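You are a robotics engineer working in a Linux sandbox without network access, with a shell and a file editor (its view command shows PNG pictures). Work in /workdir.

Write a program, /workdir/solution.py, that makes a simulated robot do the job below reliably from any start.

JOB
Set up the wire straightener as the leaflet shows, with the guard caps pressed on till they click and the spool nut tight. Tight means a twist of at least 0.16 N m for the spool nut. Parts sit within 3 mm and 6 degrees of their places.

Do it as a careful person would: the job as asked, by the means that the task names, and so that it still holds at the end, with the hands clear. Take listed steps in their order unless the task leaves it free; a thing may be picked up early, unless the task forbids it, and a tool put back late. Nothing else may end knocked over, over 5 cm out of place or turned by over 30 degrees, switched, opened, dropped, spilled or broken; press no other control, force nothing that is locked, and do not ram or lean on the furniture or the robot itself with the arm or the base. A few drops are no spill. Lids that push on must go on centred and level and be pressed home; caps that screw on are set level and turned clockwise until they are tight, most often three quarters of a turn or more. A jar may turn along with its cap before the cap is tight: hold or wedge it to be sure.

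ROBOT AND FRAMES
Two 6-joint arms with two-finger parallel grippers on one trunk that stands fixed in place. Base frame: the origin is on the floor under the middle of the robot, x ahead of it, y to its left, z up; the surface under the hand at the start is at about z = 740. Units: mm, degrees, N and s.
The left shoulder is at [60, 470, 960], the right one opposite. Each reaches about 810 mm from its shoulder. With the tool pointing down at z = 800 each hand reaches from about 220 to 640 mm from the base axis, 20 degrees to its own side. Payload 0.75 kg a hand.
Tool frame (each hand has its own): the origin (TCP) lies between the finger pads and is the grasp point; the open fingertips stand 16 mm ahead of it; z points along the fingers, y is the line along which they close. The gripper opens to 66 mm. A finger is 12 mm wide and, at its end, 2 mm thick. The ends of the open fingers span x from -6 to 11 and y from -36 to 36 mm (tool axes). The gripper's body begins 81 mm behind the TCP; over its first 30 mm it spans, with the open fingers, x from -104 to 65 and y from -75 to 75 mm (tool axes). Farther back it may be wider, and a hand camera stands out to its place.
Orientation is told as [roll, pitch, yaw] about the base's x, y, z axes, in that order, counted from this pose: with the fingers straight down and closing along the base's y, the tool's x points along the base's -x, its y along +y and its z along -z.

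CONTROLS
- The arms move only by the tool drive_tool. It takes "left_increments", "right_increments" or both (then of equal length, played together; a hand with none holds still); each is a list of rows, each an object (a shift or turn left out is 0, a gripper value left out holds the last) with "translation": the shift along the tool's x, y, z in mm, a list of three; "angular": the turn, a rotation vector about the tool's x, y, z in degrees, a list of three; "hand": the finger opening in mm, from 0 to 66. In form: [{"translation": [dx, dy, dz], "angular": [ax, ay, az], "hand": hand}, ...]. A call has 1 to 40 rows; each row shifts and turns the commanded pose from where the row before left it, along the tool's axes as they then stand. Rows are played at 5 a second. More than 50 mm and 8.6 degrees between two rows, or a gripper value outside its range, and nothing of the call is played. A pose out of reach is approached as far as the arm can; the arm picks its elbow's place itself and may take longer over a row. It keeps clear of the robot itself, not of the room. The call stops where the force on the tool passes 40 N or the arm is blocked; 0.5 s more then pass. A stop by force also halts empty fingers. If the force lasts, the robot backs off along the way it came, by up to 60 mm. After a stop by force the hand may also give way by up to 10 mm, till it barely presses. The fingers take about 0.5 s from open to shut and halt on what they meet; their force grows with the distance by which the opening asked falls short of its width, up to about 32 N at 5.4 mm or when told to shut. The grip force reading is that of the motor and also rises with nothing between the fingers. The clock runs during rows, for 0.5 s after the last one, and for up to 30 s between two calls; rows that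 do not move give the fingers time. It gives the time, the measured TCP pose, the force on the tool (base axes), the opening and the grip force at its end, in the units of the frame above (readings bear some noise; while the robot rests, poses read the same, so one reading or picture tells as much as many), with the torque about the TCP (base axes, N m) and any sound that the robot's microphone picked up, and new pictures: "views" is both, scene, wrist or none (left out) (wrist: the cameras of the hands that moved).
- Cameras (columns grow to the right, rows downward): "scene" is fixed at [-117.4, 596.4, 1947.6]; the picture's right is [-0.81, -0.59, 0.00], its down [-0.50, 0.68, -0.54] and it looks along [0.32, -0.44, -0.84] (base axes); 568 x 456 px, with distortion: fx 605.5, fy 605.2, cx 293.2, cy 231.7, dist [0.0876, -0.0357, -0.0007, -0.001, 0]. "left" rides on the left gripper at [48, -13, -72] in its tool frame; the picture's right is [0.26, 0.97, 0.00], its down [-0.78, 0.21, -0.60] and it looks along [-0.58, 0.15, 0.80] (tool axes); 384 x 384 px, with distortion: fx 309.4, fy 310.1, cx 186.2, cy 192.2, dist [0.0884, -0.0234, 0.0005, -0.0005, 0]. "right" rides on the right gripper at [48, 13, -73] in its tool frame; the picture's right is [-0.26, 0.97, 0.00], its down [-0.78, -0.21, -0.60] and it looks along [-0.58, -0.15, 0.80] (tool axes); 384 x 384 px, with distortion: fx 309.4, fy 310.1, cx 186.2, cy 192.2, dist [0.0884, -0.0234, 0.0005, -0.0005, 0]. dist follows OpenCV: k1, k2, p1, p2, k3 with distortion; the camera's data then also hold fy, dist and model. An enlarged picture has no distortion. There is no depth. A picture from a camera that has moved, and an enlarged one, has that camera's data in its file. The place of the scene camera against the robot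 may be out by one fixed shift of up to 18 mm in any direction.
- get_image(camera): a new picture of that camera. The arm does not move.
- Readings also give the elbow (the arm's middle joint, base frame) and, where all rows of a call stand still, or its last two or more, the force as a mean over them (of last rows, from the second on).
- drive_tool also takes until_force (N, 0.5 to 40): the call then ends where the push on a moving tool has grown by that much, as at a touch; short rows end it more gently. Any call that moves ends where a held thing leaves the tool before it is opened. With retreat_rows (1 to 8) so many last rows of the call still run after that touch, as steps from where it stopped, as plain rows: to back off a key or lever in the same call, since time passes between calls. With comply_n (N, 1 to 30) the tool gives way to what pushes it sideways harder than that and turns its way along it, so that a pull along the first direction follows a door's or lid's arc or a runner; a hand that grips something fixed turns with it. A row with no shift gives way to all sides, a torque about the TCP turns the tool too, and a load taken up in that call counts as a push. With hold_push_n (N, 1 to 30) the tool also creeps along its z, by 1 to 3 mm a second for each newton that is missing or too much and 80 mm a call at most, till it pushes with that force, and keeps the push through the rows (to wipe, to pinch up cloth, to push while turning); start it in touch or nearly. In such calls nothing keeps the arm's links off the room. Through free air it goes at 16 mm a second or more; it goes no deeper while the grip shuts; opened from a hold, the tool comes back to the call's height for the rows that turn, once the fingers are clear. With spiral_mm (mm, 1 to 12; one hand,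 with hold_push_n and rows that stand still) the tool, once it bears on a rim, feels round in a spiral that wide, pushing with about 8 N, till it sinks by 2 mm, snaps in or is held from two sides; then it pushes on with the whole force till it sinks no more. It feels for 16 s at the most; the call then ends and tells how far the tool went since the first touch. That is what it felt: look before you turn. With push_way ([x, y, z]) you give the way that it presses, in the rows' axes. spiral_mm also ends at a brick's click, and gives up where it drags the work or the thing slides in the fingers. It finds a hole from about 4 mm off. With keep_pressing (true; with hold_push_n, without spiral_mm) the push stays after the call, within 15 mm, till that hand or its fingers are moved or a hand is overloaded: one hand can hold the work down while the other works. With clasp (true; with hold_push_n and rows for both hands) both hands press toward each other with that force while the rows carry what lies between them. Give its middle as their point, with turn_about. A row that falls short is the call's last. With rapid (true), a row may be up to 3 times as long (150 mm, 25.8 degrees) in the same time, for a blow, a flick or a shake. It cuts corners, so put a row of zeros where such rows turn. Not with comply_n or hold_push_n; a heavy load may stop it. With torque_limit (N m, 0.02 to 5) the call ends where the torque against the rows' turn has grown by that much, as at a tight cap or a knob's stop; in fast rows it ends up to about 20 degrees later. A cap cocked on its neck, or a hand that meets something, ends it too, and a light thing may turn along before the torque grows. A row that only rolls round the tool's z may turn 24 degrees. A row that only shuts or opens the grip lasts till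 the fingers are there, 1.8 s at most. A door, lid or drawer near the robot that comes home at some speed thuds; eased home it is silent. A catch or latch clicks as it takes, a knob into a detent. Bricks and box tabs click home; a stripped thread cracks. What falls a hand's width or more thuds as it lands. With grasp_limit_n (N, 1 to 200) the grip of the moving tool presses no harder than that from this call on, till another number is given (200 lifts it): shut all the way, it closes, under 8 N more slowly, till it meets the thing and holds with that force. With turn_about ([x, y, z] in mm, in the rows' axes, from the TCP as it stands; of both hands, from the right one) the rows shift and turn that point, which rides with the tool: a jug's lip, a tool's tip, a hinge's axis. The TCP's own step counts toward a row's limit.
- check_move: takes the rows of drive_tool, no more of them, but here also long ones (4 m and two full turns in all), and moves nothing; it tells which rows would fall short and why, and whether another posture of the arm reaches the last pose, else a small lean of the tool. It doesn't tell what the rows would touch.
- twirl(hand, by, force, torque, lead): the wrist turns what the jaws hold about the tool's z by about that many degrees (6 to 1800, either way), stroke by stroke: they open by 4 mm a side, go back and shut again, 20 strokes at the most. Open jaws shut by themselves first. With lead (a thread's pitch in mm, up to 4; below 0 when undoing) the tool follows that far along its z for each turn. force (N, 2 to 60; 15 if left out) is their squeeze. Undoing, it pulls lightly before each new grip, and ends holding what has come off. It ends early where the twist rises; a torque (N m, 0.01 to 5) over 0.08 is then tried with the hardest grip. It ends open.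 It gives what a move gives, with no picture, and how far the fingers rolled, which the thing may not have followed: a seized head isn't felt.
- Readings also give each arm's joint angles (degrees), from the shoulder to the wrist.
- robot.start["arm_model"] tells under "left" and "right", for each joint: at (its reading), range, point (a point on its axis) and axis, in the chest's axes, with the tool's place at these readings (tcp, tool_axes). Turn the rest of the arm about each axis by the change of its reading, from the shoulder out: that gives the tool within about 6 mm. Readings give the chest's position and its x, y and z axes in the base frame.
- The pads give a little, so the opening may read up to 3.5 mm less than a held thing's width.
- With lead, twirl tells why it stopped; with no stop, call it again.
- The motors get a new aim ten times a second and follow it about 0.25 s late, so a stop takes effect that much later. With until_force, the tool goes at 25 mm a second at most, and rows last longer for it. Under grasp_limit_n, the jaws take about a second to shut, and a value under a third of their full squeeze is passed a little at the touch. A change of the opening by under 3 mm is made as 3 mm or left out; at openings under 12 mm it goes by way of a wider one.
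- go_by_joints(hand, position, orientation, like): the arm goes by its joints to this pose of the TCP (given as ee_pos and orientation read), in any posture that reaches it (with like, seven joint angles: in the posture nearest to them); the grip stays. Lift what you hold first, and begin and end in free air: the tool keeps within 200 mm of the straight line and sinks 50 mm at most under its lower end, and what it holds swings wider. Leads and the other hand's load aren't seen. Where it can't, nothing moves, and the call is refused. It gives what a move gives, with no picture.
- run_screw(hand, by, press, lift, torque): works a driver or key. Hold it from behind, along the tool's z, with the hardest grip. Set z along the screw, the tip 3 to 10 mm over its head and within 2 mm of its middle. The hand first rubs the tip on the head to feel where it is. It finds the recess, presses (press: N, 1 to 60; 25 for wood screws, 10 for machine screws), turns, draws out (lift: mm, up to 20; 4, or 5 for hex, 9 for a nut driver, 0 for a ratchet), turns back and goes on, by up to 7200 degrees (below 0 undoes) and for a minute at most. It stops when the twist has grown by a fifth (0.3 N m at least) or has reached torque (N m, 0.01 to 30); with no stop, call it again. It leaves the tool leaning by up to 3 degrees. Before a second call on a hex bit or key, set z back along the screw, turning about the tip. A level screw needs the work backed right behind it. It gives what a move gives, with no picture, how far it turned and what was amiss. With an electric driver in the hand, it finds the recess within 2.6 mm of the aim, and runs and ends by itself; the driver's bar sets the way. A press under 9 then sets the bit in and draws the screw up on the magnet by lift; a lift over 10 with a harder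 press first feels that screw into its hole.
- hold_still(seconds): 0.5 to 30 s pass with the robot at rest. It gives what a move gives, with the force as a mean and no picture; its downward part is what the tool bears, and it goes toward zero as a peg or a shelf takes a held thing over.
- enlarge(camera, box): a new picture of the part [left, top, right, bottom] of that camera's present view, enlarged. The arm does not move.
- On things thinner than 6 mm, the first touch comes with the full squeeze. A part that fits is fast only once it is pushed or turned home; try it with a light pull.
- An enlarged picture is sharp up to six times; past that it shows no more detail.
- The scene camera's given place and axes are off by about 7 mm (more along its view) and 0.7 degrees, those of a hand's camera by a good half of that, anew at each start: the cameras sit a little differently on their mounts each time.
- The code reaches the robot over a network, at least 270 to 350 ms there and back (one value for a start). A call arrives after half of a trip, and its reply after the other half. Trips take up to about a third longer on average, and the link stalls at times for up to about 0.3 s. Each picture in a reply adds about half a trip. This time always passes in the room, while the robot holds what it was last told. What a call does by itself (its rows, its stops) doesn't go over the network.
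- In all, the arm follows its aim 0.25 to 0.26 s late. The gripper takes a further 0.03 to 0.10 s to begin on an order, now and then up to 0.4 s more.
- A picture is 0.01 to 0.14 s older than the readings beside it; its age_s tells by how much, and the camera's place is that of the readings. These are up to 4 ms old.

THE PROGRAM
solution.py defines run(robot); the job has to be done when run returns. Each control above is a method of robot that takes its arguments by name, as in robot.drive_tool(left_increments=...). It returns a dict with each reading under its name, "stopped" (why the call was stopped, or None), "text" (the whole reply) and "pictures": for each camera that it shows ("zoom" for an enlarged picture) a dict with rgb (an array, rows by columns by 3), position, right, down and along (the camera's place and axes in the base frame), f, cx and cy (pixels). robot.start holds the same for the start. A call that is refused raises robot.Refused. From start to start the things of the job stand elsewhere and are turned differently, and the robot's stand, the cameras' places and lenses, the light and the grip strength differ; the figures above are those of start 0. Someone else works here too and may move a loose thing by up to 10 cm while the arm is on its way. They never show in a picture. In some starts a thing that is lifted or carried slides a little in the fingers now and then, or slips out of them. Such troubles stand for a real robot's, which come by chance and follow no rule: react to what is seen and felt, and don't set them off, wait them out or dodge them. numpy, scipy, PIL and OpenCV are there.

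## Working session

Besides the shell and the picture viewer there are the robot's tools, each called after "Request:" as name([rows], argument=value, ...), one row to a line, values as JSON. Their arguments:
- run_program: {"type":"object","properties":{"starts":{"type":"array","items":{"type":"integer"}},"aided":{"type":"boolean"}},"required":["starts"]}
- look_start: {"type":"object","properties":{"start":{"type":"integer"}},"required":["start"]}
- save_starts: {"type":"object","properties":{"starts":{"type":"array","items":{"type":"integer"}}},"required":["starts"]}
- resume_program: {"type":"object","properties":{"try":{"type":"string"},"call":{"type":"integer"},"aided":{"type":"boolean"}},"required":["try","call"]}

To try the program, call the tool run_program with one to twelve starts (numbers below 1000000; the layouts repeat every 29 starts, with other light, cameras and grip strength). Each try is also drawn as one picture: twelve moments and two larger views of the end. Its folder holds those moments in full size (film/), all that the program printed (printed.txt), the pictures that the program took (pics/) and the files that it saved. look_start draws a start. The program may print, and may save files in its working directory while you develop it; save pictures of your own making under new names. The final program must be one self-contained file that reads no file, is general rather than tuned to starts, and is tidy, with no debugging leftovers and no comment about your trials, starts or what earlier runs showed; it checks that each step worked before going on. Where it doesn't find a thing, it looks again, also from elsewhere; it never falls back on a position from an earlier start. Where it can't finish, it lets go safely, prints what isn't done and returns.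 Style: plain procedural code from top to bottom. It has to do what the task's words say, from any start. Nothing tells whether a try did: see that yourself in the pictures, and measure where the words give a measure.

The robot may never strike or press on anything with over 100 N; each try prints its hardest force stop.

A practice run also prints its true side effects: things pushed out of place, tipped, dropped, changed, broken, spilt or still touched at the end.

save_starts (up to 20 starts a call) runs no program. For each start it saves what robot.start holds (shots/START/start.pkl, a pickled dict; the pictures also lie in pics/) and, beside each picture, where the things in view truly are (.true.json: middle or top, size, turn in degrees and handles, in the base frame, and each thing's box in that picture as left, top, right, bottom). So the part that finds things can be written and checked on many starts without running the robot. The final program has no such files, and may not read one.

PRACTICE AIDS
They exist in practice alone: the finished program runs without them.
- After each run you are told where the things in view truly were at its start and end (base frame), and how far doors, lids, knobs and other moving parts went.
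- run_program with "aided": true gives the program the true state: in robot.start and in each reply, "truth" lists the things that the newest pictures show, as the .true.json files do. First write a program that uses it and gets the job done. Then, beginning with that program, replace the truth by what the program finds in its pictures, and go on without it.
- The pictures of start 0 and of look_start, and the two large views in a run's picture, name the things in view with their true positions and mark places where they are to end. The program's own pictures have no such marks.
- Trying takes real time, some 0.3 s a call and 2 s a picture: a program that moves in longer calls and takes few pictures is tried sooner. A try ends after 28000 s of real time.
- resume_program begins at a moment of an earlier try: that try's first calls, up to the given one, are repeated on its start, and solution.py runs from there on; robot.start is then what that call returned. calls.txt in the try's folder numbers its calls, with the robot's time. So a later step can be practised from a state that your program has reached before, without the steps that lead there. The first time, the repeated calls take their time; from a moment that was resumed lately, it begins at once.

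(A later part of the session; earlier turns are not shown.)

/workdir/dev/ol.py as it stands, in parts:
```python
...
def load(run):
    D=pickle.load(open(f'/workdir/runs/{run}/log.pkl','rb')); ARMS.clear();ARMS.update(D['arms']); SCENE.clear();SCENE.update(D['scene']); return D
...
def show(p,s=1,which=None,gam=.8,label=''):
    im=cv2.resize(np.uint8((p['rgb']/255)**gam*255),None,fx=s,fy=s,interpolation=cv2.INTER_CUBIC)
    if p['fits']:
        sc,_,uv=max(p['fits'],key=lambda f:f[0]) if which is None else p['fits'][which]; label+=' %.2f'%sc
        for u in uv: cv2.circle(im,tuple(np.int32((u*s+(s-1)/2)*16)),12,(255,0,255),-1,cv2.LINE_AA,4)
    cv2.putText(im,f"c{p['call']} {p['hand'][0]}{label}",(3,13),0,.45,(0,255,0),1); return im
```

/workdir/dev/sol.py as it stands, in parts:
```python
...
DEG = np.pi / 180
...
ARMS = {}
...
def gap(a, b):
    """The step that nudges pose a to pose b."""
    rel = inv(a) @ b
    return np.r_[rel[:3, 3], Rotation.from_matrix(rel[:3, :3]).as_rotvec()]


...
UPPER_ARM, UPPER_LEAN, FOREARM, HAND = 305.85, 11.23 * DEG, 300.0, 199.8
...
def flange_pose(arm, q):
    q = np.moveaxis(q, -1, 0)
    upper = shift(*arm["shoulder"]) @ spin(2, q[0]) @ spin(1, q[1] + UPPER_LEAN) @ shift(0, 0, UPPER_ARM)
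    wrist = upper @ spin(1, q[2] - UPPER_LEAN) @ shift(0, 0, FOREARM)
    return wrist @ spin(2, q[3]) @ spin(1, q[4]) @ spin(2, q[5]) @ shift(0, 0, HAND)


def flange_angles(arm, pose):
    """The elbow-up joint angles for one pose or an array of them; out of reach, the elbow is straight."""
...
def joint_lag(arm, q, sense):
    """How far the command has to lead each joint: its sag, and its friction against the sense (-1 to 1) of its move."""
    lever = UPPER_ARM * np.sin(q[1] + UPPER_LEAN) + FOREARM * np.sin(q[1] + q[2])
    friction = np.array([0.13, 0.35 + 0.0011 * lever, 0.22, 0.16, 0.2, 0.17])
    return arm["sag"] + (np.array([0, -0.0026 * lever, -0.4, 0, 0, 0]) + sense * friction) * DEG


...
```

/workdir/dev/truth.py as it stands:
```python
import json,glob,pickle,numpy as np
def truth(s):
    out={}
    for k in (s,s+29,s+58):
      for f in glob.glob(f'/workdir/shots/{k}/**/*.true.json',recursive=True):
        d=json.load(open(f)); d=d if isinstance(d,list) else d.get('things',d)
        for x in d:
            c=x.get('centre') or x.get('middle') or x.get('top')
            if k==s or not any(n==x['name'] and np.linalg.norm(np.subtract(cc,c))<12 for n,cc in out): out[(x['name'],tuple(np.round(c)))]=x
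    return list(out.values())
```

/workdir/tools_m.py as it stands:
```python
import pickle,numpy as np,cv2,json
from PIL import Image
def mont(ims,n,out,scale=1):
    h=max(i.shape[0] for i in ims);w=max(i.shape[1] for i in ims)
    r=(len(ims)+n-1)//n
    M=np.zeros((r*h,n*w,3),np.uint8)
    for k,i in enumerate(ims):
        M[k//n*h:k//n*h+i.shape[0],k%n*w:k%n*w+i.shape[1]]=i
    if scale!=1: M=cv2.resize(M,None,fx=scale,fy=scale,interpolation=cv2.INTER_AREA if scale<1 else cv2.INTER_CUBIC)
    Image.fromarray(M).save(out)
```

```bash
cd /workdir; cut -c1-220 runs/015_start14/trace.txt; ls runs/015_start14; cat runs/015_start14/printed.txt | tail -3 | cut -c1-300
```

```text
[7 1086] stroke ('-0.01', 26.0, 25.8, None, array([-0.6,  0.4, 14.6]), 60)
[8 1089] stroke ('-0.23', 26.0, 25.7, None, array([ 0.2, -0.2, 14.2]), 1)
[9 1091] STOPPED drive_tool stopped in row 5 (left hand): the torque grew by the amount asked; the commanded pose is now the measured one
[9 1091] stroke ('-0.01', 26.5, 26.3, None, array([-0.4,  0.3, 13.5]), -16)
[10 1092] more ('-0.39', 26.5, 26.3, None, array([-0.4,  0.3, 13.4]), -16)
[11 1093] more ('-0.46', 26.9, 25.9, None, array([-0.3,  0.3, 13.4]), -18)
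[12 1094] more ('-0.47', 27.1, 25.7, None, array([-0.4,  0.6, 13.5]), -21)
[13 1096] more ('-0.49', 27.4, 26.2, None, array([-0.5,  1.1, 13.4]), -23)
[14 1097] more ('-0.34', 27.6, 26.5, None, array([-0.9,  1.9, 13.4]), -26)
[15 1098] more ('-0.49', 27.6, 25.8, None, array([-0.8,  2.2, 13.3]), -28)
[16 1099] more ('-0.44', 27.8, 26.5, None, array([-0.8,  2.8, 13.2]), -31)
[17 1100] more ('-0.10', 27.6, 25.9, None, array([-1. ,  3.5, 13.3]), -34)
[20 1103] nut 0 0.83 [-125.5    -1.24   53.86] 0.9522977133685749
[23 1109] real 72
calls.txt
film
film.png
log.pkl
pics
printed.txt
solution.py
trace.txt
```

```bash
cd /workdir; cat > tmp/p.py <<'E'
from ol import *
import matplotlib
E
cat > tmp/p.py <<'E'
from ol import *
D=load('012_start14'); L=D['log']
def jac(arm,q):
    P=flange_pose(arm,q); J=np.zeros((6,6))
    for i in range(6):
        g=gap(P,flange_pose(arm,q+1e-5*np.eye(6)[i]))/1e-5; J[:3,i]=P[:3,:3]@g[:3]/1000; J[3:,i]=P[:3,:3]@g[3:]
    return J
for h in ARMS:
    arm=ARMS[h]; X=[];Y=[];Z=[]
    for i,(c,o,r,st) in enumerate(L[:368]):
        if c=='drive_tool' and h+'_increments' in o and not r['stopped'] and i>40:
            q=st[h]['q']; e=flange_angles(arm,st[h]['command'])-q
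            X.append(e); Y.append(jac(arm,q).T@np.r_[r[h+'_wrist_force'],r[h+'_ft_torque']]); Z.append(np.r_[1,UPPER_ARM*np.sin(q[1]+UPPER_LEAN),FOREARM*np.sin(q[1]+q[2]),np.sin(q[1]+q[2]+q[4])])
    X,Y,Z=map(np.array,(X,Y,Z))
    for j in range(6):
        A=np.c_[X[:,j],Z]; s=np.linalg.lstsq(A,Y[:,j],rcond=None)[0]; 
        print(h,j,'k %.0f'%-s[0],'res %.3f of %.3f'%((A@s-Y[:,j]).std(),Y[:,j].std()),'sag deg',-s[1:]/s[0]/DEG*[1,300,300,1], 'tau pct',np.percentile(Y[:,j],[5,25,50,75,95]))
E
./py tmp/p.py
```

```text
left 0 k 21 res 0.398 of 0.407 sag deg [ 0.1  -0.02 -0.14  0.24] tau pct [-0.74 -0.29 -0.05  0.21  0.54]
left 1 k 71 res 2.491 of 3.006 sag deg [ 0.99 -0.55 -1.48 -4.46] tau pct [-6.33 -2.06 -0.3   0.94  3.14]
left 2 k 123 res 2.389 of 2.822 sag deg [-2.2   0.93  1.29 -0.09] tau pct [-4.6  -2.12 -1.04  2.05  4.47]
left 3 k -4 res 0.132 of 0.137 sag deg [ 0.96 -0.31 -0.96  0.26] tau pct [-0.21 -0.07  0.02  0.11  0.2 ]
left 4 k -9 res 1.877 of 1.959 sag deg [ 16.05 -15.28  -7.5    4.36] tau pct [-3.32 -0.65 -0.07  1.64  3.48]
left 5 k -0 res 0.053 of 0.056 sag deg [101.11 -27.05 -96.59   5.5 ] tau pct [-0.09 -0.03  0.01  0.05  0.08]
right 0 k 44 res 0.350 of 0.376 sag deg [-0.27  0.15  0.16  0.13] tau pct [-0.62 -0.17  0.06  0.3   0.65]
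right 1 k 105 res 1.500 of 2.217 sag deg [-1.25 -0.07  0.52 -0.95] tau pct [-2.82 -2.14 -0.3   1.8   3.61]
right 2 k 144 res 2.053 of 2.511 sag deg [-1.54  0.82  0.81 -0.68] tau pct [-3.22 -1.85 -0.51  1.83  4.58]
right 3 k 5 res 0.133 of 0.136 sag deg [-0.42  0.54 -0.02  0.49] tau pct [-0.21 -0.08  0.01  0.1   0.21]
right 4 k 14 res 1.569 of 1.674 sag deg [-7.82  9.96  2.22 -8.21] tau pct [-2.21 -0.61 -0.18  1.17  3.45]
right 5 k 1 res 0.043 of 0.044 sag deg [ 0.75  0.54 -0.78 -4.03] tau pct [-0.08 -0.03  0.01  0.03  0.06]
```

```bash
cd /workdir; cat >> tmp/p.py <<'E'
print()
arm=ARMS['left']
for i in (322,323,324,325,326,363,364,365,366):
    c,o,r,st=L[i]; st=st['left']; q=st['q']; arm['sag']=st['sag']; e=flange_angles(arm,st['command'])-q-joint_lag(arm,q,0); J=jac(arm,q)
    print(i,'e',e/DEG,'F',r['left_wrist_force'],r['left_ft_torque'],'tau',J.T@np.r_[r['left_wrist_force'],0,0,0],'Jz',J[2])
E
./py tmp/p.py | tail -9
```

```text
322 e [-0.22  0.82  1.02  0.42 -0.89 -0.55] F [-0.1, 1.4, 5.6] [0.24, 0.32, -0.01] tau [ 0.51 -3.18 -1.51  0.16  0.   -0.  ] Jz [ 0.   -0.6  -0.33  0.   -0.04 -0.  ]
323 e [-0.22  1.17  1.03  0.41 -1.05 -0.52] F [-0.7, 1.6, 12.0] [0.3, 0.41, -0.01] tau [ 0.32 -6.92 -3.43  0.12 -0.15  0.  ] Jz [-0.   -0.6  -0.33  0.   -0.04  0.  ]
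324 e [-0.2   1.54  1.13  0.28 -1.32 -0.41] F [-4.3, 6.8, 16.8] [0.38, 0.39, 0.03] tau [ 0.76 -8.87 -3.19  0.26  0.88 -0.  ] Jz [-0.   -0.6  -0.33  0.   -0.04 -0.  ]
325 e [-0.21  2.17  1.01  0.27 -1.52 -0.39] F [-3.9, 5.0, 21.8] [0.48, 0.42, 0.02] tau [  0.23 -12.1   -5.3    0.12   0.33   0.  ] Jz [ 0.   -0.6  -0.33  0.   -0.04  0.  ]
326 e [-0.18  2.68  1.16  0.14 -2.08 -0.28] F [-14.0, 16.2, 27.0] [0.5, 0.51, 0.02] tau [  0.12 -13.01  -2.66   0.08   3.05   0.  ] Jz [-0.   -0.6  -0.33  0.   -0.04 -0.  ]
363 e [-0.14  1.07  0.13  0.4  -0.05 -0.39] F [0.5, 0.1, 4.6] [0.37, 0.1, -0.05] tau [ 0.31 -2.97 -1.72  0.01 -0.39 -0.  ] Jz [-0.   -0.64 -0.36 -0.01 -0.08 -0.  ]
364 e [-0.11  1.41  0.26  0.39 -0.4  -0.53] F [-6.8, 12.2, 10.2] [0.24, 0.28, -0.06] tau [-0.08 -4.48  0.15 -0.05  1.76  0.  ] Jz [-0.   -0.64 -0.36 -0.01 -0.08 -0.  ]
365 e [-0.04  1.92  0.29  0.2  -0.81 -0.29] F [-5.4, 7.7, 14.7] [0.12, 0.13, -0.05] tau [-0.68 -8.04 -2.76 -0.28  0.57  0.  ] Jz [-0.   -0.64 -0.36 -0.01 -0.08 -0.  ]
366 e [ 0.01  2.39  0.31  0.15 -1.11 -0.25] F [-10.1, 19.6, 21.5] [0.31, 0.16, -0.1] tau [  0.34 -10.51  -1.72  -0.04   2.32   0.  ] Jz [-0.   -0.64 -0.36 -0.01 -0.08  0.  ]
```

```bash
cd /workdir; cat > tmp/p.py <<'E'
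from ol import *
D=load('012_start14'); P=D['pics']
i0=[i for i,p in enumerate(P) if p['fits'] and len(p['fits'][0][2])>200 and 30<i<49 and p['hand']=='right'][0]
ims=[show(P[i],2,label=f' #{i}',gam=.8) for i in (i0,83)]
a=show(P[84],4,gam=.8)[-384:,500:1268]; b=show(P[86],4,gam=.8)[820:1204,500:1268]
mont(ims+[a,b],2,'tmp/a.png'); im=cv2.imread('tmp/a.png')[:768+384]; cv2.imwrite('tmp/a.png',im)
for i in (i0,83): print(max(P[i]['fits'],key=lambda f:f[0])[1][:3,3])
E
./py tmp/p.py
```

```text
[ 578.44 -320.44  764.14]
[ 578.21 -316.91  762.67]
```

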